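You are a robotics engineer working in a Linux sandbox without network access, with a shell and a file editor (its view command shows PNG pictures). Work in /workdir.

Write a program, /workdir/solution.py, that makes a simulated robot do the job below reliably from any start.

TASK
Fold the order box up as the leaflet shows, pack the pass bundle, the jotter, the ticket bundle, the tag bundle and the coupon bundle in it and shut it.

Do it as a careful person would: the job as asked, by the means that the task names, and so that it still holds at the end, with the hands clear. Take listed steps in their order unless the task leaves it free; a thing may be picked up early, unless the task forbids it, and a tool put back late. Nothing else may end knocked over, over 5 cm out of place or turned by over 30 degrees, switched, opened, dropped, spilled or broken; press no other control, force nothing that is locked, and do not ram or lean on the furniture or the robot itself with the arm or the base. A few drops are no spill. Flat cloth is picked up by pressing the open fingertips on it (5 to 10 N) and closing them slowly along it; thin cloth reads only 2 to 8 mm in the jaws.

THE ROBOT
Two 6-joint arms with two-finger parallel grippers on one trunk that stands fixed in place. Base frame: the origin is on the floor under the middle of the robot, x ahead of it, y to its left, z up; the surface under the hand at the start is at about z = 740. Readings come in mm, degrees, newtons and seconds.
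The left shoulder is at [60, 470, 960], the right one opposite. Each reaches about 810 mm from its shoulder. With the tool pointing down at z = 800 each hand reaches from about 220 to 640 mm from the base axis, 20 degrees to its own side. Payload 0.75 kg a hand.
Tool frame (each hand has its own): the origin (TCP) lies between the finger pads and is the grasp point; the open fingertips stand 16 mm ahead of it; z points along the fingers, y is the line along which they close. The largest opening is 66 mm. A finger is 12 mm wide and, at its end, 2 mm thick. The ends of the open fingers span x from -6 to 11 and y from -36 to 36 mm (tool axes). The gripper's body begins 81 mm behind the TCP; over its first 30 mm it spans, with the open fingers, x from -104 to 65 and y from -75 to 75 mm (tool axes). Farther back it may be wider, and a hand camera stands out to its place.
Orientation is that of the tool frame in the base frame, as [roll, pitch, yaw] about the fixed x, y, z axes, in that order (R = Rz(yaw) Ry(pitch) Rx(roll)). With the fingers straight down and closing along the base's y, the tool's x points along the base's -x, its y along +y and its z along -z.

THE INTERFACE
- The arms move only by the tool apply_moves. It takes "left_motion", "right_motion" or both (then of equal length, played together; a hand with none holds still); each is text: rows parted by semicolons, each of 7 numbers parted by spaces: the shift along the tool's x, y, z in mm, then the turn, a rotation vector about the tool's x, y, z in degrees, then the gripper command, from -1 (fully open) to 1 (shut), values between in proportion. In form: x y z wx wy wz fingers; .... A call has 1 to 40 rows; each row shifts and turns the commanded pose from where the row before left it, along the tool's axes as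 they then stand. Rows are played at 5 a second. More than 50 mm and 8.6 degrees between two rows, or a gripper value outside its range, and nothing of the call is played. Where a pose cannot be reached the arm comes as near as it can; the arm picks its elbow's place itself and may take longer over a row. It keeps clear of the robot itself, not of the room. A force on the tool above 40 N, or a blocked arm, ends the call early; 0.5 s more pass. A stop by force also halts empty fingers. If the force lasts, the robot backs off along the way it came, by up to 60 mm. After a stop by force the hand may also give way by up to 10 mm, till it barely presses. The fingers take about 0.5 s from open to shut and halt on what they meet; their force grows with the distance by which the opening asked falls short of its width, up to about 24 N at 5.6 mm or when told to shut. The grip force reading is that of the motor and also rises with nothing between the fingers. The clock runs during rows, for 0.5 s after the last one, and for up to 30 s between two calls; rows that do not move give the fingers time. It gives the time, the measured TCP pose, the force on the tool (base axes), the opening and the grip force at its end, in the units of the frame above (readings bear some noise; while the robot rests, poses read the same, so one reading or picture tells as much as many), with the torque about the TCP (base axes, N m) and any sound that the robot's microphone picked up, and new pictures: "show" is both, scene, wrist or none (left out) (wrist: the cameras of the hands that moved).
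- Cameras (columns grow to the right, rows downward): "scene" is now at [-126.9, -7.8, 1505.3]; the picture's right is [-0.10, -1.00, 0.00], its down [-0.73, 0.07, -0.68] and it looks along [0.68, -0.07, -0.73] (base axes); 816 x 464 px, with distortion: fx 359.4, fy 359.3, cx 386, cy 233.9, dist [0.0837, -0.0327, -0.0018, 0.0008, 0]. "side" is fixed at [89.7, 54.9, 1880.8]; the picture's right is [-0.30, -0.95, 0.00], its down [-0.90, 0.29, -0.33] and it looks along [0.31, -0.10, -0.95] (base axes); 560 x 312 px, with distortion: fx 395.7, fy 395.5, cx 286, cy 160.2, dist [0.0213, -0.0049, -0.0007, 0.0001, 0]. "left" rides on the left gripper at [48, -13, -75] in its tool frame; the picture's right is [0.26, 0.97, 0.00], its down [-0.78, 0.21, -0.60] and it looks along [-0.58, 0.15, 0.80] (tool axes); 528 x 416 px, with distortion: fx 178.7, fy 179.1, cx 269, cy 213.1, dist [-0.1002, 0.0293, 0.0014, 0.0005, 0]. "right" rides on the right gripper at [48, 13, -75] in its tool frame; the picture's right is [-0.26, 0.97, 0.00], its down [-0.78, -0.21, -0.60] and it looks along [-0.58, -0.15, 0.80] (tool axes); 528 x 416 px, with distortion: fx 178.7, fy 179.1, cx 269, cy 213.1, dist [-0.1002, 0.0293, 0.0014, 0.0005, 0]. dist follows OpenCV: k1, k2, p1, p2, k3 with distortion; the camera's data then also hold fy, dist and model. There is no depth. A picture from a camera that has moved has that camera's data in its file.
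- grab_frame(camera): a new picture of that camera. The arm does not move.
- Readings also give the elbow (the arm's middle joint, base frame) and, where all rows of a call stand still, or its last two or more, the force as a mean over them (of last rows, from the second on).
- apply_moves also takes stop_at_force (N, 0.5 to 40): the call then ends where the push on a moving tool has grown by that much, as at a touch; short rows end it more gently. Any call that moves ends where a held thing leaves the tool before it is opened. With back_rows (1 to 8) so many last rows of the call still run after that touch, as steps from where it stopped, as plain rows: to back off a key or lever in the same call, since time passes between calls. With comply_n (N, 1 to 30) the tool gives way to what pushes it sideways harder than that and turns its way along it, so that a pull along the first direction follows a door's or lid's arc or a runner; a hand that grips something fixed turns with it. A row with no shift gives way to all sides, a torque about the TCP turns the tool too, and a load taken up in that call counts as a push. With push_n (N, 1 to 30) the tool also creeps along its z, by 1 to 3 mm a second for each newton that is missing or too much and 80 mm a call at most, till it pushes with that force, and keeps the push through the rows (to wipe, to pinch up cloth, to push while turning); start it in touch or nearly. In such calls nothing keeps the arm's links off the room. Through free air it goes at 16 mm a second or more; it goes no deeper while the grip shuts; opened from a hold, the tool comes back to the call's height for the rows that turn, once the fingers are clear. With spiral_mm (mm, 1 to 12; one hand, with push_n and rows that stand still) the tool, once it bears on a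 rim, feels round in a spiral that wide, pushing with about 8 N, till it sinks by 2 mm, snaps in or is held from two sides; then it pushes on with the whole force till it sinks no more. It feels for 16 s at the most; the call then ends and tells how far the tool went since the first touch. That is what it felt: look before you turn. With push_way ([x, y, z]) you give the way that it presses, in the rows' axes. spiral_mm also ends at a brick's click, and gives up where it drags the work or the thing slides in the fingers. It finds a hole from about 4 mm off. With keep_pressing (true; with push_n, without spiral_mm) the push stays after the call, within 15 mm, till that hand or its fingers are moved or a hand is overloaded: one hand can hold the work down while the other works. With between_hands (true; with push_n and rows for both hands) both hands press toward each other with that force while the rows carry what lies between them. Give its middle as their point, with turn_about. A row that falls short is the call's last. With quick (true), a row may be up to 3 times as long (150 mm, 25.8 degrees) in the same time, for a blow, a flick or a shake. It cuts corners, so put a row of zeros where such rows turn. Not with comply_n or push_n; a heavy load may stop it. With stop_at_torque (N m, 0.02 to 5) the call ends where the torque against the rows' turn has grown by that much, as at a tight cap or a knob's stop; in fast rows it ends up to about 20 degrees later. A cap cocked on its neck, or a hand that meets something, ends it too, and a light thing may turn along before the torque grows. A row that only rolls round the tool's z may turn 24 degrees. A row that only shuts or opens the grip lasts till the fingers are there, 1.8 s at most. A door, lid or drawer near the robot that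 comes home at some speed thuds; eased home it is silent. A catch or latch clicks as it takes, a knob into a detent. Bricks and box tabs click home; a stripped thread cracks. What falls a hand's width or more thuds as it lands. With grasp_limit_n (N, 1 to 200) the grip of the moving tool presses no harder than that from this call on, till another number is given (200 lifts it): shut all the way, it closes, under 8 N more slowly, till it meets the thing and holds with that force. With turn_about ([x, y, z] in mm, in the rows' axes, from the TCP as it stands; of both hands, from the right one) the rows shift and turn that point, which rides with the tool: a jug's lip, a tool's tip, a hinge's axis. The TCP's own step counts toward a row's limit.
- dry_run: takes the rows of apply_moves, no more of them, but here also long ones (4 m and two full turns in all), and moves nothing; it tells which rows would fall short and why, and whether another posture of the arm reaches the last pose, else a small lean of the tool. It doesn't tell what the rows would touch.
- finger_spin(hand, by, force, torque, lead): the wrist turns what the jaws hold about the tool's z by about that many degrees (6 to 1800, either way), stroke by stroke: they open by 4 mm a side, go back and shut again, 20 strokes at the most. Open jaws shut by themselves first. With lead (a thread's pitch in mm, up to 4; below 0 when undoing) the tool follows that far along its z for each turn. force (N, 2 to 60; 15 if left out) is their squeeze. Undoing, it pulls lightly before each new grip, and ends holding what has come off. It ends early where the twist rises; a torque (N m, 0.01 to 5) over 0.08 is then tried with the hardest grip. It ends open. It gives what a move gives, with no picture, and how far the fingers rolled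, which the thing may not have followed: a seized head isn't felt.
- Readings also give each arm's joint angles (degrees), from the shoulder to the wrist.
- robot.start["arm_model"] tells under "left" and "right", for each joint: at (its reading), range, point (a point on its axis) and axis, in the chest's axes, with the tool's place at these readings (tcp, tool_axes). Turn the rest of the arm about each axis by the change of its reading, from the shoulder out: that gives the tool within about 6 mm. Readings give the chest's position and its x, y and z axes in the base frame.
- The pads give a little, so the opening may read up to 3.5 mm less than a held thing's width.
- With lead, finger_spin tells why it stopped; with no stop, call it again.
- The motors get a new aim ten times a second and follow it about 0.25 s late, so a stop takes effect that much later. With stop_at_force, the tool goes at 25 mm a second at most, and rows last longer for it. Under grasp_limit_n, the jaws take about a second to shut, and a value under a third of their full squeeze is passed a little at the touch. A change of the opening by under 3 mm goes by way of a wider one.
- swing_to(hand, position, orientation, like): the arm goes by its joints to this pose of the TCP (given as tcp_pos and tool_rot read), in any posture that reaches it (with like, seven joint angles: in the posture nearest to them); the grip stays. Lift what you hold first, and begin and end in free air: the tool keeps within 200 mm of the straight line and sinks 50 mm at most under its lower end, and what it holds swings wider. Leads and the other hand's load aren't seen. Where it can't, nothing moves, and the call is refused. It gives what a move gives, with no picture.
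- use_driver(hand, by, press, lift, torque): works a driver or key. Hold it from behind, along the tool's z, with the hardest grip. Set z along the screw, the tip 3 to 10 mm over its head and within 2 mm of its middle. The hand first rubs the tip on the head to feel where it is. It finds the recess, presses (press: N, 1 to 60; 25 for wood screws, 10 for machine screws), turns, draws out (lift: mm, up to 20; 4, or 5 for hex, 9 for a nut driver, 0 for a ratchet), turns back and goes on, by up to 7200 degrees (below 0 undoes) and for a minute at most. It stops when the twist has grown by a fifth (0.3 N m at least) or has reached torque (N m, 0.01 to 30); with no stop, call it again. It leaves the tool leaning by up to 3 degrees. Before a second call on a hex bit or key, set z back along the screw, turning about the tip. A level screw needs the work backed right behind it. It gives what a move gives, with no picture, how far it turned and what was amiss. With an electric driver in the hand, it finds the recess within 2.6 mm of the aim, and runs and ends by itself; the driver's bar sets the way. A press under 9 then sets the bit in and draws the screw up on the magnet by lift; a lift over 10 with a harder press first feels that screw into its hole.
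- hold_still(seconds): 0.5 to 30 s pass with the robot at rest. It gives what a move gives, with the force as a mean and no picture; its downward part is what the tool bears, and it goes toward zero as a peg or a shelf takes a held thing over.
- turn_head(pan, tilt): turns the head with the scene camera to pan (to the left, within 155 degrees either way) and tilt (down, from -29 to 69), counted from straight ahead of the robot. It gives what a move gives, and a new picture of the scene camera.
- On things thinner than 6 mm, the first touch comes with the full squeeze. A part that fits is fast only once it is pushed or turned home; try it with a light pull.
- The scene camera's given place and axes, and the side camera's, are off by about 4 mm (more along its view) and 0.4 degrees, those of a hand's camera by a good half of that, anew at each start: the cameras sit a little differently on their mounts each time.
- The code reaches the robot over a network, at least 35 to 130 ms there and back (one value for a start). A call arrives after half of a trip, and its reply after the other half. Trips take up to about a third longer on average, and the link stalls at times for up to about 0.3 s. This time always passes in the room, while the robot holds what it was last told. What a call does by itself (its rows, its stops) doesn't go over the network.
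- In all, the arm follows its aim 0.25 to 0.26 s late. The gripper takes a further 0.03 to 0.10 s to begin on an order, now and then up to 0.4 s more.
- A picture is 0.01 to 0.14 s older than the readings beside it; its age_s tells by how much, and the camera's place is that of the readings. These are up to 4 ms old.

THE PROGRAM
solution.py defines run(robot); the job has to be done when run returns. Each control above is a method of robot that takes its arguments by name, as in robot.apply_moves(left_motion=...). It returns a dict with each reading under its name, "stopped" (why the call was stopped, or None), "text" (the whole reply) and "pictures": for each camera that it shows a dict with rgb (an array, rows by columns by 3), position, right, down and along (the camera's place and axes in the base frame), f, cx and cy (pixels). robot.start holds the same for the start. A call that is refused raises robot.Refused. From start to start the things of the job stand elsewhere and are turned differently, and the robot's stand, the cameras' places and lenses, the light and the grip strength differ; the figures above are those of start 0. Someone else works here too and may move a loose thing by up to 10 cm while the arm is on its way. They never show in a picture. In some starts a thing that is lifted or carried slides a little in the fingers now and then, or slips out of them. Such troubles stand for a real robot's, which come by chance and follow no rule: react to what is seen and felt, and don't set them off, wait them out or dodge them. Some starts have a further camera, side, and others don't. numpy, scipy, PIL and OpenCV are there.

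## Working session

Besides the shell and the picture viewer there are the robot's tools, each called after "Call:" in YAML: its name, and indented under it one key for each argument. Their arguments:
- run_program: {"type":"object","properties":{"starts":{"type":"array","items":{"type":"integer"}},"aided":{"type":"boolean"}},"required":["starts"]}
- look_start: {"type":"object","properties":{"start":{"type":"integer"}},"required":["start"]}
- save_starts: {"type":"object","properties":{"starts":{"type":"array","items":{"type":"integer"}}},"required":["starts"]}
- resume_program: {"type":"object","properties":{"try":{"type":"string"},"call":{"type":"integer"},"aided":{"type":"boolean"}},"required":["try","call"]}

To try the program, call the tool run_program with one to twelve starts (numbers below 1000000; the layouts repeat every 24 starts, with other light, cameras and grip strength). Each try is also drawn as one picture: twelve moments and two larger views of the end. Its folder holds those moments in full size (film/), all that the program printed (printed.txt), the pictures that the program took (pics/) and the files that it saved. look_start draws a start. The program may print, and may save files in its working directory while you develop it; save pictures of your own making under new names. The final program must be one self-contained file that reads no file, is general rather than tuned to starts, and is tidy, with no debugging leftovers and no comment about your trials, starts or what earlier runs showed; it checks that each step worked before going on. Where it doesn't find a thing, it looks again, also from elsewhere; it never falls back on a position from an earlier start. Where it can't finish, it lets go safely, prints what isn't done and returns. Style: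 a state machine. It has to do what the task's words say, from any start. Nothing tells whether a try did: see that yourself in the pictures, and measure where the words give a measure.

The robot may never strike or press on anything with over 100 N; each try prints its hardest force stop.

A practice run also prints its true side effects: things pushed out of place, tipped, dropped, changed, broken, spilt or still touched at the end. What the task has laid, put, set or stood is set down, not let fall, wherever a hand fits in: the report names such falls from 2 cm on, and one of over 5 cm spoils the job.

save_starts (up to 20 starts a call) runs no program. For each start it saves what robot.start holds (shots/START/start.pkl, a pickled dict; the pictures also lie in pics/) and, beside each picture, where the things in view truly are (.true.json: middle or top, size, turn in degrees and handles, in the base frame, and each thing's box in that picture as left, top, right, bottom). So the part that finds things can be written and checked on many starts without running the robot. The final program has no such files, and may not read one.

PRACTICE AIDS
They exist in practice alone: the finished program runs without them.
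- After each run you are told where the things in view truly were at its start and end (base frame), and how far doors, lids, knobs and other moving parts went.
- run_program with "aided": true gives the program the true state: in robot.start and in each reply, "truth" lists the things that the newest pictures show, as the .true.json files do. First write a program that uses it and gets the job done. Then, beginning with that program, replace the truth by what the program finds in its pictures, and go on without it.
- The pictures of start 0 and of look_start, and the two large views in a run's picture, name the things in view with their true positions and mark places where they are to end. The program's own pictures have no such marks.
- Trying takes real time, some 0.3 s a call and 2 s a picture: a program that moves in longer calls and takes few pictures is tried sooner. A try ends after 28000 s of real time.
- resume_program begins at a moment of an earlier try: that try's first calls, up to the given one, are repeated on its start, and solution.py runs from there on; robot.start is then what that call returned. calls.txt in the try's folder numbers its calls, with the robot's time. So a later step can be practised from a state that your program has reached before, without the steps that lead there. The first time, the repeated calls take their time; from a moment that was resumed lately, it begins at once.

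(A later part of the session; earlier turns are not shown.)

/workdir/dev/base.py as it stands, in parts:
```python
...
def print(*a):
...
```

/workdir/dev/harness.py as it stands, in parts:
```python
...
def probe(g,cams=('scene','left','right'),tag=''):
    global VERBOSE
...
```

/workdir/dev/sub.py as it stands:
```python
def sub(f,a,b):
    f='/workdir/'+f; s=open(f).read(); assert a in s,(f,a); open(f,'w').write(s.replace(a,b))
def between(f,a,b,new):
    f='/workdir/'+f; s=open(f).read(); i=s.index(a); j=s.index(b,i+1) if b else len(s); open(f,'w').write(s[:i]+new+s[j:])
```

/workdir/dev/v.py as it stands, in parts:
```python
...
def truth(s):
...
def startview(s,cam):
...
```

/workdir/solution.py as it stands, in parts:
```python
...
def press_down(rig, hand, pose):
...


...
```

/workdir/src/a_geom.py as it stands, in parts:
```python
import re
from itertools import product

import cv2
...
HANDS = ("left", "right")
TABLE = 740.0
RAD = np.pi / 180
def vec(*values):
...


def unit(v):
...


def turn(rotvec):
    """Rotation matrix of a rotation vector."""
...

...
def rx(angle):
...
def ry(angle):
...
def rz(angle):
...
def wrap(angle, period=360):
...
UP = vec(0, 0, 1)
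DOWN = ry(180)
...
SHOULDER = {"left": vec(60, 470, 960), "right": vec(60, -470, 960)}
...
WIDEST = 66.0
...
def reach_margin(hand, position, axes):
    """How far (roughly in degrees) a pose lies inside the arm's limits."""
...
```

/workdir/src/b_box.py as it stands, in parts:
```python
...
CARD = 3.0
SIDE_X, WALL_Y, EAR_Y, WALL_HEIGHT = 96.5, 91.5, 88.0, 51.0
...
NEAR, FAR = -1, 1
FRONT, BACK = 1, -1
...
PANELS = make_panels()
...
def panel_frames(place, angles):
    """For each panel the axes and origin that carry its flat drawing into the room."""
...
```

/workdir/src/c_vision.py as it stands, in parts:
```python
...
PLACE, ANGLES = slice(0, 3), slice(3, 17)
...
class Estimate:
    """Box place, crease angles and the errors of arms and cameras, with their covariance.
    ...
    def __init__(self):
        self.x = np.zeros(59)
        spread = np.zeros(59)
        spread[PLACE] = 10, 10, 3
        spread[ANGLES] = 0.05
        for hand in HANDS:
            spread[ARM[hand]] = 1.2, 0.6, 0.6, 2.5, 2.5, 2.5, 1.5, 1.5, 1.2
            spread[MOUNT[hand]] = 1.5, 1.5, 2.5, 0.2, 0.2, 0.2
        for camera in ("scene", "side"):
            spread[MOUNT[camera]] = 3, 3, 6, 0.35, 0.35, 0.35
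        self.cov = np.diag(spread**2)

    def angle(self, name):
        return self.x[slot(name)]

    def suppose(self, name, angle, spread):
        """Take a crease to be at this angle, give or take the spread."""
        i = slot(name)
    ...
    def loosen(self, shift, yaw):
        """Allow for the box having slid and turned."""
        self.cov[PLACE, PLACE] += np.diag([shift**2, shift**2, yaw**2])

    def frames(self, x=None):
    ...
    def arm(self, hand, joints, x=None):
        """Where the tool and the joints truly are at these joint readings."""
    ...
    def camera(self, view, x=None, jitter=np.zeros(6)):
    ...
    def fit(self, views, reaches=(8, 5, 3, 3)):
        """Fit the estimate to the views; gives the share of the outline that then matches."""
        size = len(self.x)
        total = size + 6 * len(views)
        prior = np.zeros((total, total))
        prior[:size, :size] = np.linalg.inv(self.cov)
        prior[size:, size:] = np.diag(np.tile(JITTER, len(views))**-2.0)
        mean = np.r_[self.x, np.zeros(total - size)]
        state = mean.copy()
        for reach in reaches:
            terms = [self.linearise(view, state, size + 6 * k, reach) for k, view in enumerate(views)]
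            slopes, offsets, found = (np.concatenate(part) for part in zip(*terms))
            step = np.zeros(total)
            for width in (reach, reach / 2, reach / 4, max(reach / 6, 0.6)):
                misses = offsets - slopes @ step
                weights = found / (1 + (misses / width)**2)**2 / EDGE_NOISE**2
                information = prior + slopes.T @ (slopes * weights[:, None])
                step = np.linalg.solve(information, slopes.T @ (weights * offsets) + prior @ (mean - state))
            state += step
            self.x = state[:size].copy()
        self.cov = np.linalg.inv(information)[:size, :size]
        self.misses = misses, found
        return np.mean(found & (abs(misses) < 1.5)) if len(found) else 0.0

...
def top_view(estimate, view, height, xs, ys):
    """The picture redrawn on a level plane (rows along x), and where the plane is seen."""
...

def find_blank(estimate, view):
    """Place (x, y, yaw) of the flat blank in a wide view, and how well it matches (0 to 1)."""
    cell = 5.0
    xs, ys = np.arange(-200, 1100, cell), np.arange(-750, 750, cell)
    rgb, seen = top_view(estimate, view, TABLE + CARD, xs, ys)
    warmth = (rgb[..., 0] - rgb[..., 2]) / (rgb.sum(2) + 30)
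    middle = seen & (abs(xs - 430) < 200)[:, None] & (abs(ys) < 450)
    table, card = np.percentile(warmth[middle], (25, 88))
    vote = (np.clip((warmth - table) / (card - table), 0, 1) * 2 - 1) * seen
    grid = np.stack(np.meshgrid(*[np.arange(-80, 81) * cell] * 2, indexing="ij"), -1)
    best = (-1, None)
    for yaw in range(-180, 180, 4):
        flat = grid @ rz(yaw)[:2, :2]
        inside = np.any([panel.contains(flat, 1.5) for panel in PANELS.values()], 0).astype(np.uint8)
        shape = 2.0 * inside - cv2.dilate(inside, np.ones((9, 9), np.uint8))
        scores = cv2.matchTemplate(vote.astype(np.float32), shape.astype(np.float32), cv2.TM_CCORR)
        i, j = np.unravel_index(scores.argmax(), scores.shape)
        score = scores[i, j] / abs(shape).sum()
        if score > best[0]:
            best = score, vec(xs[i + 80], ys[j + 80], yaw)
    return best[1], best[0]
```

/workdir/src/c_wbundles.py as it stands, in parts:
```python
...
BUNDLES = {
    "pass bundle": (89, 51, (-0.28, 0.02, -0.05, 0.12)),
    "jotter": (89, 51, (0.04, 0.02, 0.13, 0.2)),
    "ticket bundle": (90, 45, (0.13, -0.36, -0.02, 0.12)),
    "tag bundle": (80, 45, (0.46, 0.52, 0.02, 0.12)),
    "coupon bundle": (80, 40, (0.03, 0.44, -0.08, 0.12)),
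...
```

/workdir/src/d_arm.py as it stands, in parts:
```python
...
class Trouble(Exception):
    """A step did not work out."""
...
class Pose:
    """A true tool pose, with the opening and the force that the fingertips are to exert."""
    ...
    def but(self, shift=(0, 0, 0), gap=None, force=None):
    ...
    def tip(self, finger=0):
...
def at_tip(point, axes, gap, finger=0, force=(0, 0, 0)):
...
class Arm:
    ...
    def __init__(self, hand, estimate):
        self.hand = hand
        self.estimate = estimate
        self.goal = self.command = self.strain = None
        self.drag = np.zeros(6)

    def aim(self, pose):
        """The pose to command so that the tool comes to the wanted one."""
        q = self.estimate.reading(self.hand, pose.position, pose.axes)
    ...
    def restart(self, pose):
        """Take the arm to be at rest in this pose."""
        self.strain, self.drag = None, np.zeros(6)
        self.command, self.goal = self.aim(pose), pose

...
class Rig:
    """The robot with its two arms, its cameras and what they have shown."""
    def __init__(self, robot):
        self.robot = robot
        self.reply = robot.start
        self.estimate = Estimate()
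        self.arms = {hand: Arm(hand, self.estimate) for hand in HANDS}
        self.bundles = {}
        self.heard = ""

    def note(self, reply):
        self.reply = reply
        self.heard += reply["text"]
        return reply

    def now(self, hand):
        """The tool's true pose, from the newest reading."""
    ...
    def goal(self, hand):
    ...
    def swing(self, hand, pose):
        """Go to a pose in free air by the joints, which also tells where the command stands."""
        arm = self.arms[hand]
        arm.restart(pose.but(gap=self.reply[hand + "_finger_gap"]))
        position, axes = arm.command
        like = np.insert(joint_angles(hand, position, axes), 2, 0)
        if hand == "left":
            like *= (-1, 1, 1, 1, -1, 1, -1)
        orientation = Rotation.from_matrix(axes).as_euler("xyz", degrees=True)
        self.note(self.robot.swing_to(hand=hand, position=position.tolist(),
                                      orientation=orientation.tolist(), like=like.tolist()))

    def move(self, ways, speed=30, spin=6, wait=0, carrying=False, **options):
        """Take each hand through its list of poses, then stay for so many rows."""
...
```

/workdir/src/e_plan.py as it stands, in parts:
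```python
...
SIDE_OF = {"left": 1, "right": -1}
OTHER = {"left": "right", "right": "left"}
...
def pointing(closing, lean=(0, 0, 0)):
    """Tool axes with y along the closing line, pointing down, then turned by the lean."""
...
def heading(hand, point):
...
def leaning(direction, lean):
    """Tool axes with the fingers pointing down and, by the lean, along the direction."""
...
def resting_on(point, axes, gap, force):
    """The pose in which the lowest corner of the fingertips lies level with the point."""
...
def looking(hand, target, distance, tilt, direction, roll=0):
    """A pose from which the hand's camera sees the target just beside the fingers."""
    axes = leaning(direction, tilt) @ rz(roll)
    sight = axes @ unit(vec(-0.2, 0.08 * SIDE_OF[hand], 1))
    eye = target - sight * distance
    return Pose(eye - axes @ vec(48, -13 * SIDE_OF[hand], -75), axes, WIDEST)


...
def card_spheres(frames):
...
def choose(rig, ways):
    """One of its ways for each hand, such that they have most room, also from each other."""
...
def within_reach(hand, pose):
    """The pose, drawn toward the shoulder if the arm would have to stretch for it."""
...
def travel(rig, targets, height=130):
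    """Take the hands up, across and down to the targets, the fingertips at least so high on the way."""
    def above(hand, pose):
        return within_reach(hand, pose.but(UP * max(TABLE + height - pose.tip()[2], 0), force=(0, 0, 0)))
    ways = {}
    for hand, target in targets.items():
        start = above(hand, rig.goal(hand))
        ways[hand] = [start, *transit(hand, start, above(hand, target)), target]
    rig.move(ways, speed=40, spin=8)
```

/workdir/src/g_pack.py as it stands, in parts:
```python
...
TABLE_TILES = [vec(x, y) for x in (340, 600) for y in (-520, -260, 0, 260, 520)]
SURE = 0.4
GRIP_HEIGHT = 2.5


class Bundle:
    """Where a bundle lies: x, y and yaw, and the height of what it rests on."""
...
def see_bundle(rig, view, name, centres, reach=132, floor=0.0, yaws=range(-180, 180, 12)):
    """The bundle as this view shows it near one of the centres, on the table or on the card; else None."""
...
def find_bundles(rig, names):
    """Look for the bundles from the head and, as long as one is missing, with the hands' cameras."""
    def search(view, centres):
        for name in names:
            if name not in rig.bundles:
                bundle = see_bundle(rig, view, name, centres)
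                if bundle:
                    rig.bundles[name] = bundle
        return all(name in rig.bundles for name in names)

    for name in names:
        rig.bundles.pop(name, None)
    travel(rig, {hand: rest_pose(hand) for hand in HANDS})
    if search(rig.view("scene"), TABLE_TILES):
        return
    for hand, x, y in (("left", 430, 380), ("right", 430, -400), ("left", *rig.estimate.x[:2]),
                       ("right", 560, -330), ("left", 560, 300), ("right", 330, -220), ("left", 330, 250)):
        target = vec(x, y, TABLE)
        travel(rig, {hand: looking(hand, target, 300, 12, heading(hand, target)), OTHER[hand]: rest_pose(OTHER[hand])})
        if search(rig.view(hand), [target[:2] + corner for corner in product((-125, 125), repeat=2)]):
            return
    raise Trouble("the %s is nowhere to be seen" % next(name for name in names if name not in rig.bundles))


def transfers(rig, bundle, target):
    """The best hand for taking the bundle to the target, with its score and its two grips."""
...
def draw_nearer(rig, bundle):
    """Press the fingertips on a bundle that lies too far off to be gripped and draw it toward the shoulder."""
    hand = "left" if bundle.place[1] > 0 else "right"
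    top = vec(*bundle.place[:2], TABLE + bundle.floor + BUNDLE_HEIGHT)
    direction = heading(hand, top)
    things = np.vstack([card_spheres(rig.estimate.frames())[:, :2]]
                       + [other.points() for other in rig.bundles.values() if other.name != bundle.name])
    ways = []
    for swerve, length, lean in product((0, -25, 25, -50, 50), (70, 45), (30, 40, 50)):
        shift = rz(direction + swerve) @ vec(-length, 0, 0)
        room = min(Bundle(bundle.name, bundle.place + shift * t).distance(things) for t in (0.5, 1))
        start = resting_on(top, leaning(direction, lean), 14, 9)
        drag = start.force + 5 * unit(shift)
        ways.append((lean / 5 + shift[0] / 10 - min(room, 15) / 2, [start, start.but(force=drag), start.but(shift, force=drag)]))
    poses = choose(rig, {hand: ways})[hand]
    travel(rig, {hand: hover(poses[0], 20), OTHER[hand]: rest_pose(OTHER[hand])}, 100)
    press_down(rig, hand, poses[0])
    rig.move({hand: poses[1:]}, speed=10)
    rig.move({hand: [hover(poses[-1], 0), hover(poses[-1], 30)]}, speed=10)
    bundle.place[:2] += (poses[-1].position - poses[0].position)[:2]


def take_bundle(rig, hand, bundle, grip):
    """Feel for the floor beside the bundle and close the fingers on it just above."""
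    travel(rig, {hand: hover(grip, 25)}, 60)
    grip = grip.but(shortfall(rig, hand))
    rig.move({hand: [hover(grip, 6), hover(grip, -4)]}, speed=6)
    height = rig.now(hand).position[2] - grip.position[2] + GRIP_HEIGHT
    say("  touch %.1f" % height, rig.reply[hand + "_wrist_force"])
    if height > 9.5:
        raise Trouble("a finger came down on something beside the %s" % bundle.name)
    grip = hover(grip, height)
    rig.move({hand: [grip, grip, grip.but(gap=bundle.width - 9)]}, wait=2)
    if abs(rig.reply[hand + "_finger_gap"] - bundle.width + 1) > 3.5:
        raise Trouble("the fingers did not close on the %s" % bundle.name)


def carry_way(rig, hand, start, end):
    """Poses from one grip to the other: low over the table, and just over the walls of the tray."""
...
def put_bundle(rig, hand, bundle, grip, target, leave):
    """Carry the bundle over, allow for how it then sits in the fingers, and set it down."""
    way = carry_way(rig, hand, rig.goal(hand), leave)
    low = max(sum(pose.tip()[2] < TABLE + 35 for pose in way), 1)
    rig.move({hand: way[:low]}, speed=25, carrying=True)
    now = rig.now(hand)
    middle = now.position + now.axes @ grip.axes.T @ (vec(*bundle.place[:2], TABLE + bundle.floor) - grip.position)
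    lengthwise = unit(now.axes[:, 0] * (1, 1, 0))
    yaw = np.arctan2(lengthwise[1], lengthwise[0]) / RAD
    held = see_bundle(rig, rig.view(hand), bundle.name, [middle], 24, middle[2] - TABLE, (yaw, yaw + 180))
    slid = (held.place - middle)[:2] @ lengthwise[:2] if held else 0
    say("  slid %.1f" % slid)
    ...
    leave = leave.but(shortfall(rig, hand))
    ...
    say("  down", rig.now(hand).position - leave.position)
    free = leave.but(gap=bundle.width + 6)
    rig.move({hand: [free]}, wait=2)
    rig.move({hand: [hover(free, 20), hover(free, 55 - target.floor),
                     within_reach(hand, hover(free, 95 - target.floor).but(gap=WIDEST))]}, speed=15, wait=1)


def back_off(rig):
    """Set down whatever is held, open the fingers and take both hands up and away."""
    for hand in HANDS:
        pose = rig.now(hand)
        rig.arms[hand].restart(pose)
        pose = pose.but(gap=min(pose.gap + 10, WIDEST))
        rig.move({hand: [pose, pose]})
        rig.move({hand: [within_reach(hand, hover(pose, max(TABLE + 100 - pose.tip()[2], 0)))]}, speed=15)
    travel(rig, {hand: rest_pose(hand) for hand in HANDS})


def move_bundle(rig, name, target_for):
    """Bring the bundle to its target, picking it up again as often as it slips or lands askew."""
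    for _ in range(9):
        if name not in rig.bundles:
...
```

```bash
cd /workdir; cp -r src /workdir/dev/src_old; python3 - <<'E'
exec(open('dev/sub.py').read())
between('src/c_vision.py','def find_blank',None,'''def find_box(estimate, view, yaws):
    """Place (x, y, yaw) at which the box, folded as estimated, best covers the card seen in a wide view."""
    cell = 5.0
    xs, ys = np.arange(-200, 1100, cell), np.arange(-750, 750, cell)
    rgb, seen = top_view(estimate, view, TABLE, xs, ys)
    warmth = (rgb[..., 0] - rgb[..., 2]) / (rgb.sum(2) + 30)
    middle = seen & (abs(xs - 430) < 200)[:, None] & (abs(ys) < 450)
    table, card = np.percentile(warmth[middle], (25, 90))
    vote = np.float32((np.clip((warmth - table) / (card - table), 0, 1) * 2 - 1) * seen)
    eye, centre = estimate.camera(view)[0], estimate.x[:2]
    best = (-1, None)
    for yaw in yaws:
        inside = np.zeros((161, 161), np.uint8)
        for name, (axes, origin) in panel_frames((*centre, yaw), estimate.x[ANGLES]).items():
            rays = origin + PANELS[name].corners @ axes[:, :2].T - eye
            shadow = eye[:2] + rays[:, :2] * (TABLE - eye[2]) / rays[:, 2:]
            cv2.fillConvexPoly(inside, np.int32(((shadow - centre) / cell + 80)[:, ::-1] * 16), 1, shift=4)
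        shape = np.float32(2.0 * inside - cv2.dilate(inside, np.ones((9, 9), np.uint8)))
        scores = cv2.matchTemplate(vote, shape, cv2.TM_CCORR)
        i, j = np.unravel_index(scores.argmax(), scores.shape)
        score = scores[i, j] / abs(shape).sum()
        if score > best[0]:
            best = score, vec(xs[i + 80], ys[j + 80], wrap(yaw))
    return best[1]


''')
sub('src/c_vision.py','''        self.cov = np.diag(spread**2)

''','''        self.cov = np.diag(spread**2)

    def take(self, other):
        self.x, self.cov = other.x.copy(), other.cov.copy()
        return self

''')
sub('src/c_vision.py','''        self.cov[PLACE, PLACE] += np.diag([shift**2, shift**2, yaw**2])
''','''        self.cov[PLACE, PLACE] += np.diag([shift**2, shift**2, yaw**2])
''')
sub('src/c_vision.py','''        self.x = np.zeros(59)
''','''        self.x = np.zeros(59)
        self.x[:2] = 400, 40
''')
sub('src/c_vision.py','''        self.misses = misses, found
''','')
sub('src/c_vision.py','''        return np.mean(found & (abs(misses) < 1.5)) if len(found) else 0.0''','''        return np.sum(found & (abs(misses) < 1.5)) / (len(found) + 1)''')

sub('src/d_arm.py','''        self.drag = np.zeros(6)

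    def aim''','''        self.drag = np.zeros(6)
        self.adrift = True      # whether the robot's commanded pose is known only roughly

    def aim''')
sub('src/d_arm.py','''        self.strain, self.drag = None, np.zeros(6)
''','''        self.strain, self.drag, self.adrift = None, np.zeros(6), True
''')
sub('src/d_arm.py','''        self.heard = ""
''','''        self.carried = None
        self.clicks = 0
''')
sub('src/d_arm.py','''        self.heard += reply["text"]
''','''        self.clicks += sum(line.count("click") for line in reply["text"].splitlines() if line.startswith("heard"))
''')
sub('src/d_arm.py','''orientation=orientation.tolist(), like=like.tolist()))
''','''orientation=orientation.tolist(), like=like.tolist()))
        arm.adrift = False
''')
sub('src/e_plan.py','''    return Pose(eye - axes @ vec(48, -13 * SIDE_OF[hand], -75), axes, WIDEST)''','''    return within_reach(hand, Pose(eye - axes @ vec(48, -13 * SIDE_OF[hand], -75), axes, WIDEST))''')
sub('src/e_plan.py','''        start = above(hand, rig.goal(hand))
''','''        start = above(hand, rig.goal(hand))
        if rig.arms[hand].adrift:
            rig.move({hand: [start]})
            rig.swing(hand, start)
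''')
E
cat > src/f_steps.py <<'E'
# ------------------------------------------------- watching and placing the box

CAMERAS = ("scene", *HANDS)
FITTING = 0.7               # the least share of the outline that matches where the estimate is right


class Moved(Trouble):
    """The box is not where it was."""


def rest_pose(hand):
    return Pose((330, SIDE_OF[hand] * 430, 1020), DOWN, WIDEST)


def rest(rig):
    travel(rig, {hand: rest_pose(hand) for hand in HANDS})


def box_axes(rig):
    return rz(rig.estimate.x[2])


def box_point(rig, x, y, z):
    return vec(*rig.estimate.x[:2], TABLE) + box_axes(rig) @ vec(x, y, z)


def best_fit(rig, views, guesses=({},), reaches=(12, 8, 5, 3, 3)):
    """Of the guesses (crease angles by name) the one that fits the views best: its match and its estimate."""
    trials = []
    for guess in guesses:
        trial = Estimate().take(rig.estimate)
        for name, angle in guess.items():
            trial.suppose(name, angle, 8)
        trials.append((trial.fit(views, reaches) - 0.004 * len(trials), trial))
    say("  fit", vec(*[100 * match for match, _ in trials]), describe(max(trials, key=lambda pair: pair[0])[1]))
    return max(trials, key=lambda pair: pair[0])


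def search_box(rig, guesses=({},)):
    """Find the box anew from the head, with the hands out of the way."""
    rest(rig)
    view = rig.view("scene")
    rig.estimate.x[PLACE] = find_box(rig.estimate, view, rig.estimate.x[2] + np.arange(-180, 180, 4))
    rig.estimate.loosen(10, 3)
    match, trial = best_fit(rig, [view], guesses, (8, 5, 3, 3))
    if match < FITTING:
        raise Moved("the box is not to be seen as it should be")
    rig.estimate.take(trial)


def calibrate(rig):
    """Learn the errors of each arm from how the flat blank looks to its camera in several postures."""
    for hand in HANDS:
        fitted = 0
        for x, y, distance, tilt, swivel, roll in (
                (0, 90, 330, 10, 0, 0), (-40, 120, 230, 5, 0, 70), (40, 120, 230, 5, 0, -70),
                (0, 110, 230, 35, 30, 0), (-60, 60, 230, 30, -35, 0)):
            target = box_point(rig, x, y if hand == "left" else -y - 60, 0)
            pose = looking(hand, target, distance, tilt, heading(hand, target) + swivel, roll)
            if reach_margin(hand, pose.position, pose.axes) < 4:
                continue
            travel(rig, {hand: pose})
            rig.move({hand: [pose]})
            match, trial = best_fit(rig, [rig.view(hand)], reaches=(24, 16, 10, 5, 3, 3)[fitted > 1:])
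            if match < FITTING:
                raise Moved("the %s hand does not see the blank where it should be" % hand)
            rig.estimate.take(trial)
            fitted += 1
        travel(rig, {hand: rest_pose(hand)})


def stand_back(rig):
    """Take both hands out of the way, to where their cameras see the part of the box that is being worked on."""
    poses = {}
    for hand in HANDS:
        target = box_point(rig, 0, 70 * SIDE_OF[hand] + rig.focus, 0)
        poses[hand] = looking(hand, target, 290, 25, heading(hand, target) - 15 * SIDE_OF[hand])
    travel(rig, poses)


def inspect(rig):
    """See where the box is now, and which of the outcomes of the last step has come about."""
    rig.estimate.loosen(5, 2)
    for attempt in range(2):
        stand_back(rig)
        match, trial = best_fit(rig, [rig.view(camera) for camera in CAMERAS], rig.outcomes, (16, 10, 5, 3, 3))
        if match > FITTING:
            rig.estimate.take(trial)
            rig.outcomes = [{}]
            return
        if attempt == 0:
            rig.bundles = {name: bundle for name, bundle in rig.bundles.items() if name in rig.packed}
            search_box(rig, rig.outcomes)
    raise Moved("the box is not to be seen as it should be")


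def approach(rig, poses, height=130):
    """Bring the hands to poses close to the box, and make sure that it has stayed where it was meanwhile."""
    travel(rig, poses, height)
    trial = Estimate().take(rig.estimate)
    trial.loosen(5, 2)
    match = trial.fit([rig.view("scene")], (6, 3, 3))
    shift = abs(trial.x - rig.estimate.x)[PLACE]
    say("  approach %.2f" % match, shift)
    if match < 0.55 or (shift > (5, 5, 2.5)).any():
        raise Moved("the box has been moved")


def hover(pose, height=15):
    return pose.but(UP * height, force=(0, 0, 0))


def shortfall(rig, hand):
    """How far, on the level, the hand has come to rest off its goal."""
    return (rig.goal(hand).position - rig.now(hand).position) * (1, 1, 0)


def take_places(rig, ways, heights={}):
    """Bring each hand down from above to the first pose of its way."""
    approach(rig, {hand: hover(poses[0], heights.get(hand, 15)) for hand, poses in ways.items()})
    rig.move({hand: [hover(poses[0], 0), poses[0]] for hand, poses in ways.items()}, speed=5)


def let_go(rig, hand):
    rig.move({hand: [hover(rig.goal(hand), 0), hover(rig.goal(hand))]})


def slide_places(start, end):
    count = 2 + int(max(np.linalg.norm((end - start)[:2]) / 10, abs(end - start)[2] / 2.5))
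    return [start + (end - start) * t for t in np.linspace(0, 1, count)]


def slide_spots(rig):
    """For each hand the spots (cost, x, y) where the card lies flat and free."""
    if rig.packed:
        return {"left": [(0, 0, -125), (2, -50, -125)], "right": [(0, 0, -275), (2, -40, -275)]}
    front = [(0, 0, 120), (2, -50, 120), (2, 50, 120)] if rig.estimate.angle("front") < 5 else []
    return {"left": front + [(3, 0, 50), (4, -40, 40), (4, 40, 40)],
            "right": [(0, 0, -200), (2, -60, -200), (2, 60, -200), (4, 0, -130), (4, 0, -270)]}


def slide_box(rig, place, press=9):
    """Press a fingertip of each hand on the flat card and slide the box over the table to the place."""
    places = slide_places(rig.estimate.x[PLACE], place)
    options = {hand: [] for hand in HANDS}
    for hand, spots in slide_spots(rig).items():
        for (cost, x, y), lean in product(spots, (0, 10, 20, 30, 38)):
            points = [vec(*p[:2], TABLE) + rz(p[2]) @ vec(x, y, CARD) for p in places]
            drag = unit(points[-1] - points[0]) * press * 0.6
            poses = [resting_on(point, leaning(heading(hand, np.mean(points, 0)), lean), 0, press) for point in points]
            options[hand].append((cost + abs(lean - 10) / 5, poses[:1] + [pose.but(force=pose.force + drag) for pose in poses]))
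    ways = choose(rig, options)
    take_places(rig, ways)
    rig.move({hand: poses[1:] for hand, poses in ways.items()})
    rig.move({hand: [poses[-1].but(shortfall(rig, hand))] for hand, poses in ways.items()}, speed=4)
    rig.estimate.x[PLACE] = place
    rig.estimate.loosen(6, 2)
    rig.move({hand: [poses[-1].but(force=(0, 0, -press)), hover(poses[-1], 0), hover(poses[-1])]
              for hand, poses in ways.items()})


E
cat > src/g_fold.py <<'E'
# ------------------------------------------------------------------ folding

CREASE = 0.004 / 176        # N m per degree for each mm of a crease
SET_FROM, SET_SHARE = 12, 0.55      # a crease keeps this share of what it is bent beyond that angle
BASE_SPOTS = {hand: [(0, 0, 55 * s), (1, -20, 70 * s), (2, 0, 110 * s)] for hand, s in SIDE_OF.items()}
LID_SPOTS = [(0, 0, -160), (2, 0, -150), (4, 0, -125)]

Fold = namedtuple("Fold", "hand along width length peak dwell raised folded spots")
FOLDS = {
    ("side", NEAR): Fold("right", -55, 51.1, 176, 150, 8, 5, 80, BASE_SPOTS["left"]),
    ("side", FAR): Fold("left", 60, 51.1, 176, 150, 8, 5, 80, BASE_SPOTS["right"]),
    "top": Fold("left", 0, 55.9, 176, 85, 0, 3.5, 20, BASE_SPOTS["right"]),
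    ("wing", NEAR): Fold("right", -250, 43.4, 165, 158, 8, 5, 85, LID_SPOTS),
    ("wing", FAR): Fold("right", -250, 43.4, 165, 158, 8, 5, 85, LID_SPOTS),
    "flap": Fold("right", 0, 43.3, 174, 158, 8, 5, 80, LID_SPOTS),
}
EARS = [("ear", side, end) for end in (FRONT, BACK) for side in (NEAR, FAR)]
FRONT_SHUT = {"front": 90, "top": 90, "inner": 90}


def hinge_frame(rig, name, along):
    """A point on the crease, and the directions outward, along the crease and up off the parent."""
    panel = PANELS[name]
    axes, origin = rig.estimate.frames()[panel.parent]
    axis = axes @ panel.axis
    return origin + axes @ (panel.hinge + abs(panel.axis) * along), np.cross(axes[:, 2], axis), axis, axes[:, 2]


def holds(rig, hand, spots, force=20):
    """Ways to press the open fingertips on the flat card at one of the spots (cost, x, y)."""
    ways = []
    for (cost, x, y), lean, swivel in product(spots, (10, 20, 30, 38), (0, -20, 20, -40, 40)):
        point = box_point(rig, x, y, CARD)
        pose = resting_on(point, leaning(heading(hand, point) + swivel, lean), 56, force)
        ways.append((cost + abs(lean - 20) / 5 + abs(swivel) / 15, [pose]))
    return ways


def pinches(rig, name):
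    """Ways to stand one fingertip behind the crease, pinch the flat panel's edge with the other and tip it up."""
    fold = FOLDS[name]
    inset = 6.0 if fold.width > 50 else 8.0
    span = fold.width + inset
    hinge, out, axis, _ = hinge_frame(rig, name, fold.along)

    def way(flip, pitch):
        foot = hinge - out * inset + UP * (CARD / 2 + 5 * abs(np.sin(pitch * RAD)))

        def pose(tilt, gap, force=0, height=0):
            axes = turn(axis * tilt) @ pointing(out * flip, out * pitch)
            return at_tip(foot + UP * height, axes, min(gap, WIDEST), -flip, (0, 0, -force))
        return [pose(-2.2, span + 5, 19), pose(-2.2, span - 7, 19).but(out * 3), pose(36, span - 7, 19).but(out * 1.5),
                pose(36, span + 7, 5), pose(36, span + 7, 0, 20)]

    return [(abs(pitch) / 3, way(flip, pitch)) for flip in (1, -1) for pitch in (0, 8, -8, 16, -16)]


def pinch_up(rig, name):
    """Bend a flat panel up far enough to get a fingertip under its edge."""
    hand = FOLDS[name].hand
    ways = choose(rig, {hand: pinches(rig, name)})
    take_places(rig, ways)
    say("  pinch", name, shortfall(rig, hand) @ box_axes(rig))
    rig.outcomes = [{name: 10}]
    rig.move({hand: ways[hand][1:2]}, wait=1)
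    say("  pinched", shortfall(rig, hand) @ box_axes(rig), rig.reply[hand + "_finger_gap"], rig.reply[hand + "_grip_force"])
    rig.move({hand: ways[hand][2:3]})
    rig.move({hand: ways[hand][3:]})


def sweeps(rig, name, overlap=11):
    """Ways to carry a raised panel over with the pad of the outer finger."""
    fold = FOLDS[name]
    hinge, out, axis, up = hinge_frame(rig, name, fold.along)
    start = rig.estimate.angle(name)

    def way(flip, pitch):
        axes = pointing(out * flip, out * pitch)
        poses = []
        for angle in np.linspace(start, fold.peak, 2 + int((fold.peak - start) / 9)):
            radial, inward = (turn(axis * angle) @ v for v in (out, up))
            strain = angle - max(start, SET_SHARE * (angle - SET_FROM))
            force = inward * 1000 * CREASE * fold.length * strain / (fold.width - overlap / 2)
            force -= radial * np.interp(angle, (50, 90), (4, 0))
            point = hinge - inward * CARD / 2
            point += radial * fold.width - up * overlap if angle < 90 else radial * (fold.width - overlap)
            point[2] = max(point[2], TABLE + 1.5 + 5 * abs(axes[2, 0]))
            poses.append(at_tip(point, axes, WIDEST, flip, force))
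        return [poses[0].but(out * 6, force=(0, 0, 0))] + poses

    return [(abs(pitch) / 4, way(flip, pitch)) for flip in (1, -1) for pitch in (0, 10, -10, 20, -20, 30, -30)]


def fold_over(rig, name):
    """Fold a raised panel over beyond its angle and hold it there till the crease has set."""
    fold = FOLDS[name]
    hand, holder = fold.hand, OTHER[fold.hand]
    ways = choose(rig, {hand: sweeps(rig, name), holder: holds(rig, holder, fold.spots)})
    poses = ways[hand]
    take_places(rig, ways)
    kept = (SET_SHARE + 0.09 * (fold.dwell > 0)) * (fold.peak - SET_FROM)
    ears = {ear: -4 for ear in EARS if PANELS[ear].parent == name}
    rig.outcomes = [{name: angle, **ears} for angle in (kept, kept / 2, 5)]
    rig.move({hand: poses[1:]}, speed=8, wait=5 * fold.dwell)
    probe(rig, (hand,), "peak")
    back = int(len(poses) * max(kept - 25, 0) / fold.peak)
    rig.move({hand: [pose.but(force=(0, 0, 0)) for pose in poses[back:][::-1]]}, speed=10)
    let_go(rig, holder)


def ear_turns(rig, name, peak=148, radius=36):
    """Ways to take an ear between the fingers from above and turn it about its crease."""
    _, side, end = name
    box = box_axes(rig)
    start = rig.estimate.angle(name)
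    hinge = box_point(rig, side * (SIDE_X + 1), end * EAR_Y, 22)

    def way(flip, pitch, lean):
        def pose(angle, gap):
            turned = box @ rz(side * end * angle)
            axes = ry(-lean) @ turned @ pointing((flip, 0, 0), (pitch, 0, 0))
            return at_tip(hinge + turned @ vec(0, end * radius, 0), axes, gap)
        return [pose(start, 36), *[pose(angle, 0) for angle in np.linspace(start, peak, 12)],
                pose(110, 0), pose(84, 0), pose(84, 24)]

    return [(abs(pitch) / 3 + lean, way(flip, pitch, lean))
            for flip in (1, -1) for pitch in (0, 10, -10) for lean in (0, 3, 6)]


def turn_ear(rig, name):
    hand = "left" if name[2] == FRONT else "right"
    holder = OTHER[hand]
    ways = choose(rig, {hand: ear_turns(rig, name), holder: holds(rig, holder, BASE_SPOTS[holder])})
    poses = ways[hand]
    take_places(rig, ways, {hand: 45})
    rig.outcomes = [{name: angle} for angle in (83, 40, 0)]
    rig.move({hand: poses[1:2]}, wait=2)
    say("  ear", name, rig.reply[hand + "_finger_gap"])
    if rig.reply[hand + "_finger_gap"] < 0.8:
        raise Trouble("the fingers missed an ear")
    rig.move({hand: poses[2:-3]}, spin=7, wait=25)
    rig.move({hand: poses[-3:-1]}, spin=7)
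    rig.move({hand: [poses[-1], hover(poses[-1], 45)]}, speed=15)
    let_go(rig, holder)


def front_rolls(rig):
    """Ways to scoop the front wall up, roll the inner wall over and squeeze it home."""
    box = box_axes(rig)

    def way(flip, pitch):
        def pose(y, z, tilt, gap, push=0, down=0):
            axes = box @ rx(-tilt) @ pointing((0, flip, 0), (0, pitch, 0))
            return at_tip(box_point(rig, 0, y, z), axes, gap, -flip, box @ vec(0, -push, -down))
        return [pose(207, 5, 40, 0), pose(183, 5, 40, 0), pose(172, 25, 40, 0, 1), pose(158, 48, 40, 0, 2),
                pose(135, 68, 42, 0, 2), pose(108, 79, 46, 0, 2), pose(86, 80, 50, 58, 2), pose(59, 78, 50, 52, 5),
                pose(54, 66, 37, 49, 4), pose(51, 53, 24, 46, 3, 3), pose(53, 37, 12, 41, 3, 7), pose(61, 23, 3, 32, 2, 10),
                pose(71, 15, 0, 22, 2, 10), pose(88, 14, 0, 0, 1, 3), pose(88, 8, 0, 0, 1, 16), pose(74, 14, 0, 30)]

    return [(abs(pitch) / 3, way(flip, pitch)) for flip in (1, -1) for pitch in (0, 10, -10)]


def roll_front(rig):
    """Raise the front wall over the ears and turn the inner wall down behind them."""
    ways = choose(rig, {"left": front_rolls(rig), "right": holds(rig, "right", BASE_SPOTS["right"])})
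    poses = ways["left"]
    take_places(rig, ways)
    rig.clicks = 0
    caught = {name: 90 for name in (("side", NEAR), ("side", FAR), *EARS[:2])}
    rig.outcomes = [{**FRONT_SHUT, **caught}, {"front": 50, "top": 40, "inner": 52}, {"front": 1, "top": 32, "inner": 1}]
    rig.move({"left": poses[1:7]}, speed=7)
    rig.move({"left": poses[7:12]}, speed=5)
    probe(rig, ("right",), "rolled")
    rig.move({"left": poses[12:14]}, speed=3, wait=8)
    probe(rig, ("right",), "squeezed")
    rig.move({"left": poses[14:15]}, wait=5)
    rig.move({"left": [poses[15], hover(poses[15], 60)]}, speed=8)
    let_go(rig, "right")
    say("  clicks", rig.clicks)


def seat_front(rig):
    """Press on top of the front wall till the inner wall's tabs are home in the base."""
    point = box_point(rig, 0, WALL_Y - 4.5, WALL_HEIGHT + CARD)
    ways = choose(rig, {"left": [
        (abs(pitch) / 3, [at_tip(point, box_axes(rig) @ pointing((flip, 0, 0), (0, pitch, 0)), 60, 0, (0, 0, -8))])
        for flip in (1, -1) for pitch in (0, 10, -10)]})
    take_places(rig, ways)
    rig.outcomes = [FRONT_SHUT, {"front": 50, "top": 40, "inner": 52}]
    for force in (14, 20, 28):
        rig.move({"left": [ways["left"][0].but(force=(0, 0, -force))]}, wait=2)
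        say("  seat", force, rig.clicks)
    let_go(rig, "left")
    rig.seatings += 1
E
python3 - <<'E'
exec(open('/workdir/dev/sub.py').read())
sub('src/a_geom.py','import re\nfrom itertools','import re\nfrom collections import Counter, namedtuple\nfrom itertools')
sub('src/d_arm.py','''        self.bundles = {}
        self.carried = None
        self.clicks = 0
''','''        self.bundles = {}       # where each bundle was last seen
        self.packed = []
        self.carried = None     # the hand that holds a bundle, and the pose where it took it
        self.outcomes = [{}]    # the crease angles that the last step may have left
        self.focus = 0          # the y, in the box's frame, of the part that is being worked on
        self.clicks = self.seatings = 0
''')
sub('src/g_pack.py','''    travel(rig, {hand: rest_pose(hand) for hand in HANDS})
    if search''','''    rest(rig)
    if search''')
sub('src/g_pack.py','''    press_down(rig, hand, poses[0])
''','''    rig.move({hand: [hover(poses[0], 0), poses[0]]}, speed=4)
''')
sub('src/g_pack.py','''        raise Trouble("the fingers did not close on the %s" % bundle.name)
''','''        raise Trouble("the fingers did not close on the %s" % bundle.name)
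    rig.carried = hand, rig.goal(hand)
''')
sub('src/g_pack.py','''    free = leave.but(gap=bundle.width + 6)
''','''    free = leave.but(gap=bundle.width + 6)
    rig.carried = None
''')
between('src/g_pack.py','def back_off','def move_bundle','''def back_off(rig):
    """Set down whatever is held, open the fingers and take both hands up and away."""
    if rig.carried and rig.reply[rig.carried[0] + "_grip_force"] > 5 < rig.reply[rig.carried[0] + "_finger_gap"]:
        hand, grip = rig.carried
        rig.carried = None
        rig.move({hand: carry_way(rig, hand, rig.goal(hand), grip) + [grip.but(force=(0, 0, -3))]}, speed=10)
    rig.carried = None
    for hand in HANDS:
        pose = rig.goal(hand).but(force=(0, 0, 0))
        rig.move({hand: [pose, *[pose.but(gap=min(rig.now(hand).gap + 10, WIDEST))] * 2]})
        rig.move({hand: [within_reach(hand, hover(rig.goal(hand), max(TABLE + 100 - pose.tip()[2], 0)))]}, speed=15)


''')
between('src/g_pack.py','def move_bundle',None,'''def move_bundle(rig, name, target, tolerance):
    """Bring the bundle a step nearer to its target; tells whether it is there."""
    bundle = rig.bundles[name]
    miss = np.linalg.norm((bundle.place - target.place)[:2]), abs(wrap(bundle.place[2] - target.place[2], 180))
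    if max(miss) < tolerance:
        bundle.floor = target.floor
        return True
    hand, score, grips = transfers(rig, bundle, target)
    if score < -8:
        draw_nearer(rig, bundle)
        return False
    del rig.bundles[name]
    travel(rig, {hand: within_reach(hand, hover(grips[0], 85)).but(gap=WIDEST), OTHER[hand]: rest_pose(OTHER[hand])}, 100)
    seen = see_bundle(rig, rig.view(hand), name, [bundle.place], floor=bundle.floor)
    if not seen:
        return False
    taker, score, grips = transfers(rig, seen, target)
    if np.linalg.norm((seen.place - bundle.place)[:2]) < 25 and taker == hand and score >= -8:
        take_bundle(rig, hand, seen, grips[0])
        put_bundle(rig, hand, seen, grips[0], target, grips[1])
        seen = see_bundle(rig, rig.view(hand), name, [target.place], 40, target.floor)
    if seen:
        rig.bundles[name] = seen
    return False


def swept_by(rig, places):
    """Points of the table that the box covers on its way to these places."""
    way = [rig.estimate.x[PLACE]]
    for place in places:
        way += slide_places(way[-1], place)
    return np.vstack([card_spheres(panel_frames(place, rig.estimate.x[ANGLES]))[:, :2] for place in way[::2] + way[-1:]])


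def parking_place(rig, name, swept):
    """A place on the table, clear of the box's way and of the other bundles, where the bundle is easily taken again."""
    bundle = rig.bundles[name]
    others = np.vstack([other.points() for other in rig.bundles.values() if other.name != name])
    options = []
    for hand, ys in (("left", range(260, 521, 20)), ("right", range(-490, -199, 20))):
        for x, y, swivel in product(range(270, 591, 20), ys, (0, -45, 45, 90)):
            span = np.linalg.norm((x, y) - SHOULDER[hand][:2])
            cost = np.linalg.norm((x, y) - bundle.place[:2]) / 15 + max(span - 460, 260 - span, 0) / 5 + abs(swivel) / 15
            if (y > 0) == (bundle.place[1] > 0):
                options.append((cost, Bundle(name, vec(x, y, heading(hand, vec(x, y, 0)) + swivel))))
    best = np.inf, None
    for cost, place in sorted(options, key=lambda pair: pair[0]):
        if cost < best[0]:
            cost += 2 * (max(CLEARANCE + 15 - place.distance(swept), 0) + max(30 - place.distance(others), 0))
            best = min(best, (cost, place), key=lambda pair: pair[0])
    say("  park", name, best[1].place, round(best[0]))
    return best[1]
''')
sub('src/g_pack.py','SURE = 0.4\n','SURE = 0.4\nCLEARANCE = 25.0\n')
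E
cat > dev/t13.py <<'E'
import glob
exec(open('/workdir/dev/v.py').read())
say=lambda *a:None
for f in sorted(glob.glob('/workdir/src/[d-h]_*.py')): exec(compile(open(f).read(),f,'exec'))
class R: start=None
PL=[vec(412,35,0),vec(395,5,0),vec(412,28,0)]
tiles=[]
for s in range(24):
    th=truth(s); g=Rig(R()); E=g.estimate; v=startview(s,'scene'); t0=time.time()
    p=find_box(E,v,np.arange(-180,180,4)); tr=vec(*th['order box']['centre'][:2],wrap(th['order box']['yaw']+180)); E.x[PLACE]=tr
    line='%2d %s'%(s,p-tr)
    for n in BUNDLES: g.bundles[n]=Bundle(n,vec(*th[n]['centre'][:2],th[n]['yaw']))
    sw=swept_by(g,PL); im=np.full((600,1300,3),255,np.uint8)
    P=lambda q:(int(650-q[1]),int(780-q[0]))
    for q in sw: cv2.circle(im,P(q),6,(200,170,120),-1)
    for n,b in list(g.bundles.items()):
        for q in b.points(): cv2.circle(im,P(q),5,(0,0,255),-1)
    for n,b in list(g.bundles.items()):
        if b.distance(sw)<CLEARANCE:
            t=parking_place(g,n,sw); o=np.vstack([x.points() for x in g.bundles.values() if x.name!=n])
            line+=' | %s %s d%.0f o%.0f %s%.0f'%(n[:3],t.place.round(),t.distance(sw),t.distance(o),*[(h[0],sc) for h,sc,_ in [transfers(g,b,t)]][0]); g.bundles[n]=t
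            for q in t.points(): cv2.circle(im,P(q),5,(255,0,0),-1)
            cv2.line(im,P(b.place),P(t.place),(0,0,0),3)
    reach=''
    for hand in HANDS:
        for x, y, distance, tilt, swivel, roll in ((0, 90, 330, 10, 0, 0), (-40, 120, 230, 5, 0, 70), (40, 120, 230, 5, 0, -70),(0, 110, 230, 35, 30, 0), (-60, 60, 230, 30, -35, 0)):
            target = box_point(g, x, y if hand == "left" else -y - 60, 0)
            pose = looking(hand, target, distance, tilt, heading(hand, target) + swivel, roll)
            reach+='+' if reach_margin(hand, pose.position, pose.axes)>=4 else '-'
    class Got(Exception): pass
    def take_places(rig,ways): raise Got()
    res=[]; say=lambda *a:res.append(a[1])
    try: slide_box(g,PL[0])
    except Got: pass
    except Trouble as e: res.append(e)
    say=lambda *a:None
    print(line,reach,res,'%.0fs'%(time.time()-t0)); tiles.append(cv2.resize(im,None,fx=.3,fy=.3,interpolation=cv2.INTER_AREA))
Image.fromarray(np.vstack([np.hstack(tiles[i:i+4]) for i in range(0,24,4)])).save('/workdir/pics/m.png')
E
python3 dev/t13.py
```

```text
 0 [-4.  4.  0.] | tic [ 450. -450.    3.] d53 o38 r-6 | tag [ 330. -430.    8.] d48 o32 r11 ++++++++++ [array([ 20. ,  20. , 131.4])] 1s
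 1 [15. -5. -1.] | cou [ 410. -430.    7.] d52 o35 r12 ++++++++++ [array([ 20. ,  20. , 122.6])] 1s
 2 [4. 5. 0.] ++++++++++ [array([ 20. ,  20. , 132.1])] 0s
 3 [-7.  7.  0.] ++++++++++ [array([ 20. ,  20. , 156.7])] 1s
 4 [-3. -1. -1.] | cou [ 530. -430.    5.] d39 o37 r12 ++++++++++ [array([ 20. ,  20. , 147.1])] 1s
 5 [-1.  4. -2.] | pas [370. 320. -26.] d45 o87 l12 | tag [ 430. -430.    6.] d49 o38 r-6 | cou [ 310. -430.    9.] d50 o38 r11 ++++++++++ [array([ 19.2,  20. , 134.1])] 1s
 6 [-7.  3. -2.] | jot [510. 460.  -1.] d41 o68 l12 | tic [ 470. -430.    6.] d53 o130 r12 | tag [ 330. -430.    8.] d48 o53 r11 | cou [ 570. -350.   13.] d43 o34 r8 ++++++++++ [array([20., 18., 33.])] 2s
 7 [ 2. -4.  1.] | jot [290. 340. -29.] d40 o48 l12 | tic [ 290. -430.   10.] d47 o30 r-5 | cou [ 410. -430.    7.] d52 o33 r11 ++++++++++ [array([ 20. ,  20. , 135.6])] 1s
 8 [-2. -3.  1.] | jot [470. 320. -20.] d47 o41 l11 ++++++++++ [array([ 20. ,  20. , 131.3])] 1s
 9 [6. 1. 1.] | tic [ 330. -430.    8.] d47 o61 r12 | tag [ 450. -430.    6.] d51 o33 r11 ++++++++++ [array([ 20. ,  20. , 123.3])] 1s
10 [ 5. -4.  1.] | tic [ 330. -430.    8.] d47 o35 r11 | tag [ 450. -430.    6.] d51 o33 r11 | cou [ 570. -350.   13.] d43 o54 r7 ++++++++++ [array([ 20. ,  20. , 141.6])] 2s
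11 [-5.  5. -2.] | jot [510. 360. -14.] d50 o63 l-22 | tic [ 330. -430.    8.] d47 o50 r12 | tag [ 450. -430.    6.] d51 o33 r12 | cou [ 570. -350.   13.] d43 o54 r3 ++++++++++ [array([ 20.,  20., 109.])] 2s
12 [11.  2.  2.] | tag [ 330. -470.  -45.] d72 o30 r11 | cou [ 410. -450.  -42.] d54 o21 r12 ++++++++++ [array([20. , 20. , 38.4])] 2s
13 [-11.   1.   0.] | tic [ 470. -430.    6.] d53 o58 r12 ++++++++++ [array([20. , 20. , 80.5])] 1s
14 [11. -2. -2.] | tic [ 330. -430.    8.] d47 o36 r11 | tag [ 450. -430.    6.] d51 o33 r11 ++++++++++ [array([20. , 20. , 56.8])] 1s
15 [ 0.  3. -1.] | cou [ 430. -430.    6.] d52 o43 r11 ++++++++++ [array([ 20. ,  20. , 154.5])] 1s
16 [ 5. -1. -1.] | tic [ 410. -430.    7.] d47 o48 r11 | cou [ 330. -490.  -49.] d73 o30 r12 ++++++++++ [array([ 20.,  18., 113.])] 2s
17 [ 2.  2. -1.] | pas [370. 320. -26.] d45 o108 l12 ++++++++++ [array([20. , 20. , 84.7])] 1s
18 [-3.  2.  1.] | pas [310. 320. -31.] d42 o110 l11 | tic [ 330. -490.   -4.] d44 o107 r12 ++++++++++ [array([20. , 20. , 70.4])] 1s
19 [-7. -1.  1.] | pas [290. 320. -33.] d41 o62 l12 | jot [450. 320. -21.] d47 o58 l12 ++++++++++ [array([20. , 20. , 78.2])] 1s
20 [ 8.  6. -2.] | tic [ 330. -430.    8.] d47 o216 r12 | tag [ 510. -430.    5.] d57 o79 r5 ++++++++++ [array([20. , 18. , 81.8])] 1s
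21 [8. 2. 0.] | jot [470. 340. -18.] d43 o56 l11 | tag [ 490. -430.    5.] d55 o44 r12 ++++++++++ [array([ 20. ,  20. , 141.9])] 1s
22 [2. 7. 2.] | pas [350. 320. -27.] d44 o107 l11 | jot [490. 320. -19.] d51 o40 l12 ++++++++++ [array([20. , 20. , 34.4])] 1s
23 [ 5. 16.  0.] | pas [510. 400.  -9.] d54 o85 l11 | tic [ 330. -430.    8.] d47 o59 r11 | tag [ 450. -430.    6.] d51 o33 r11 | cou [ 570. -350.   13.] d43 o54 r8 ++++++++++ [array([20., 20., 90.])] 1s
```

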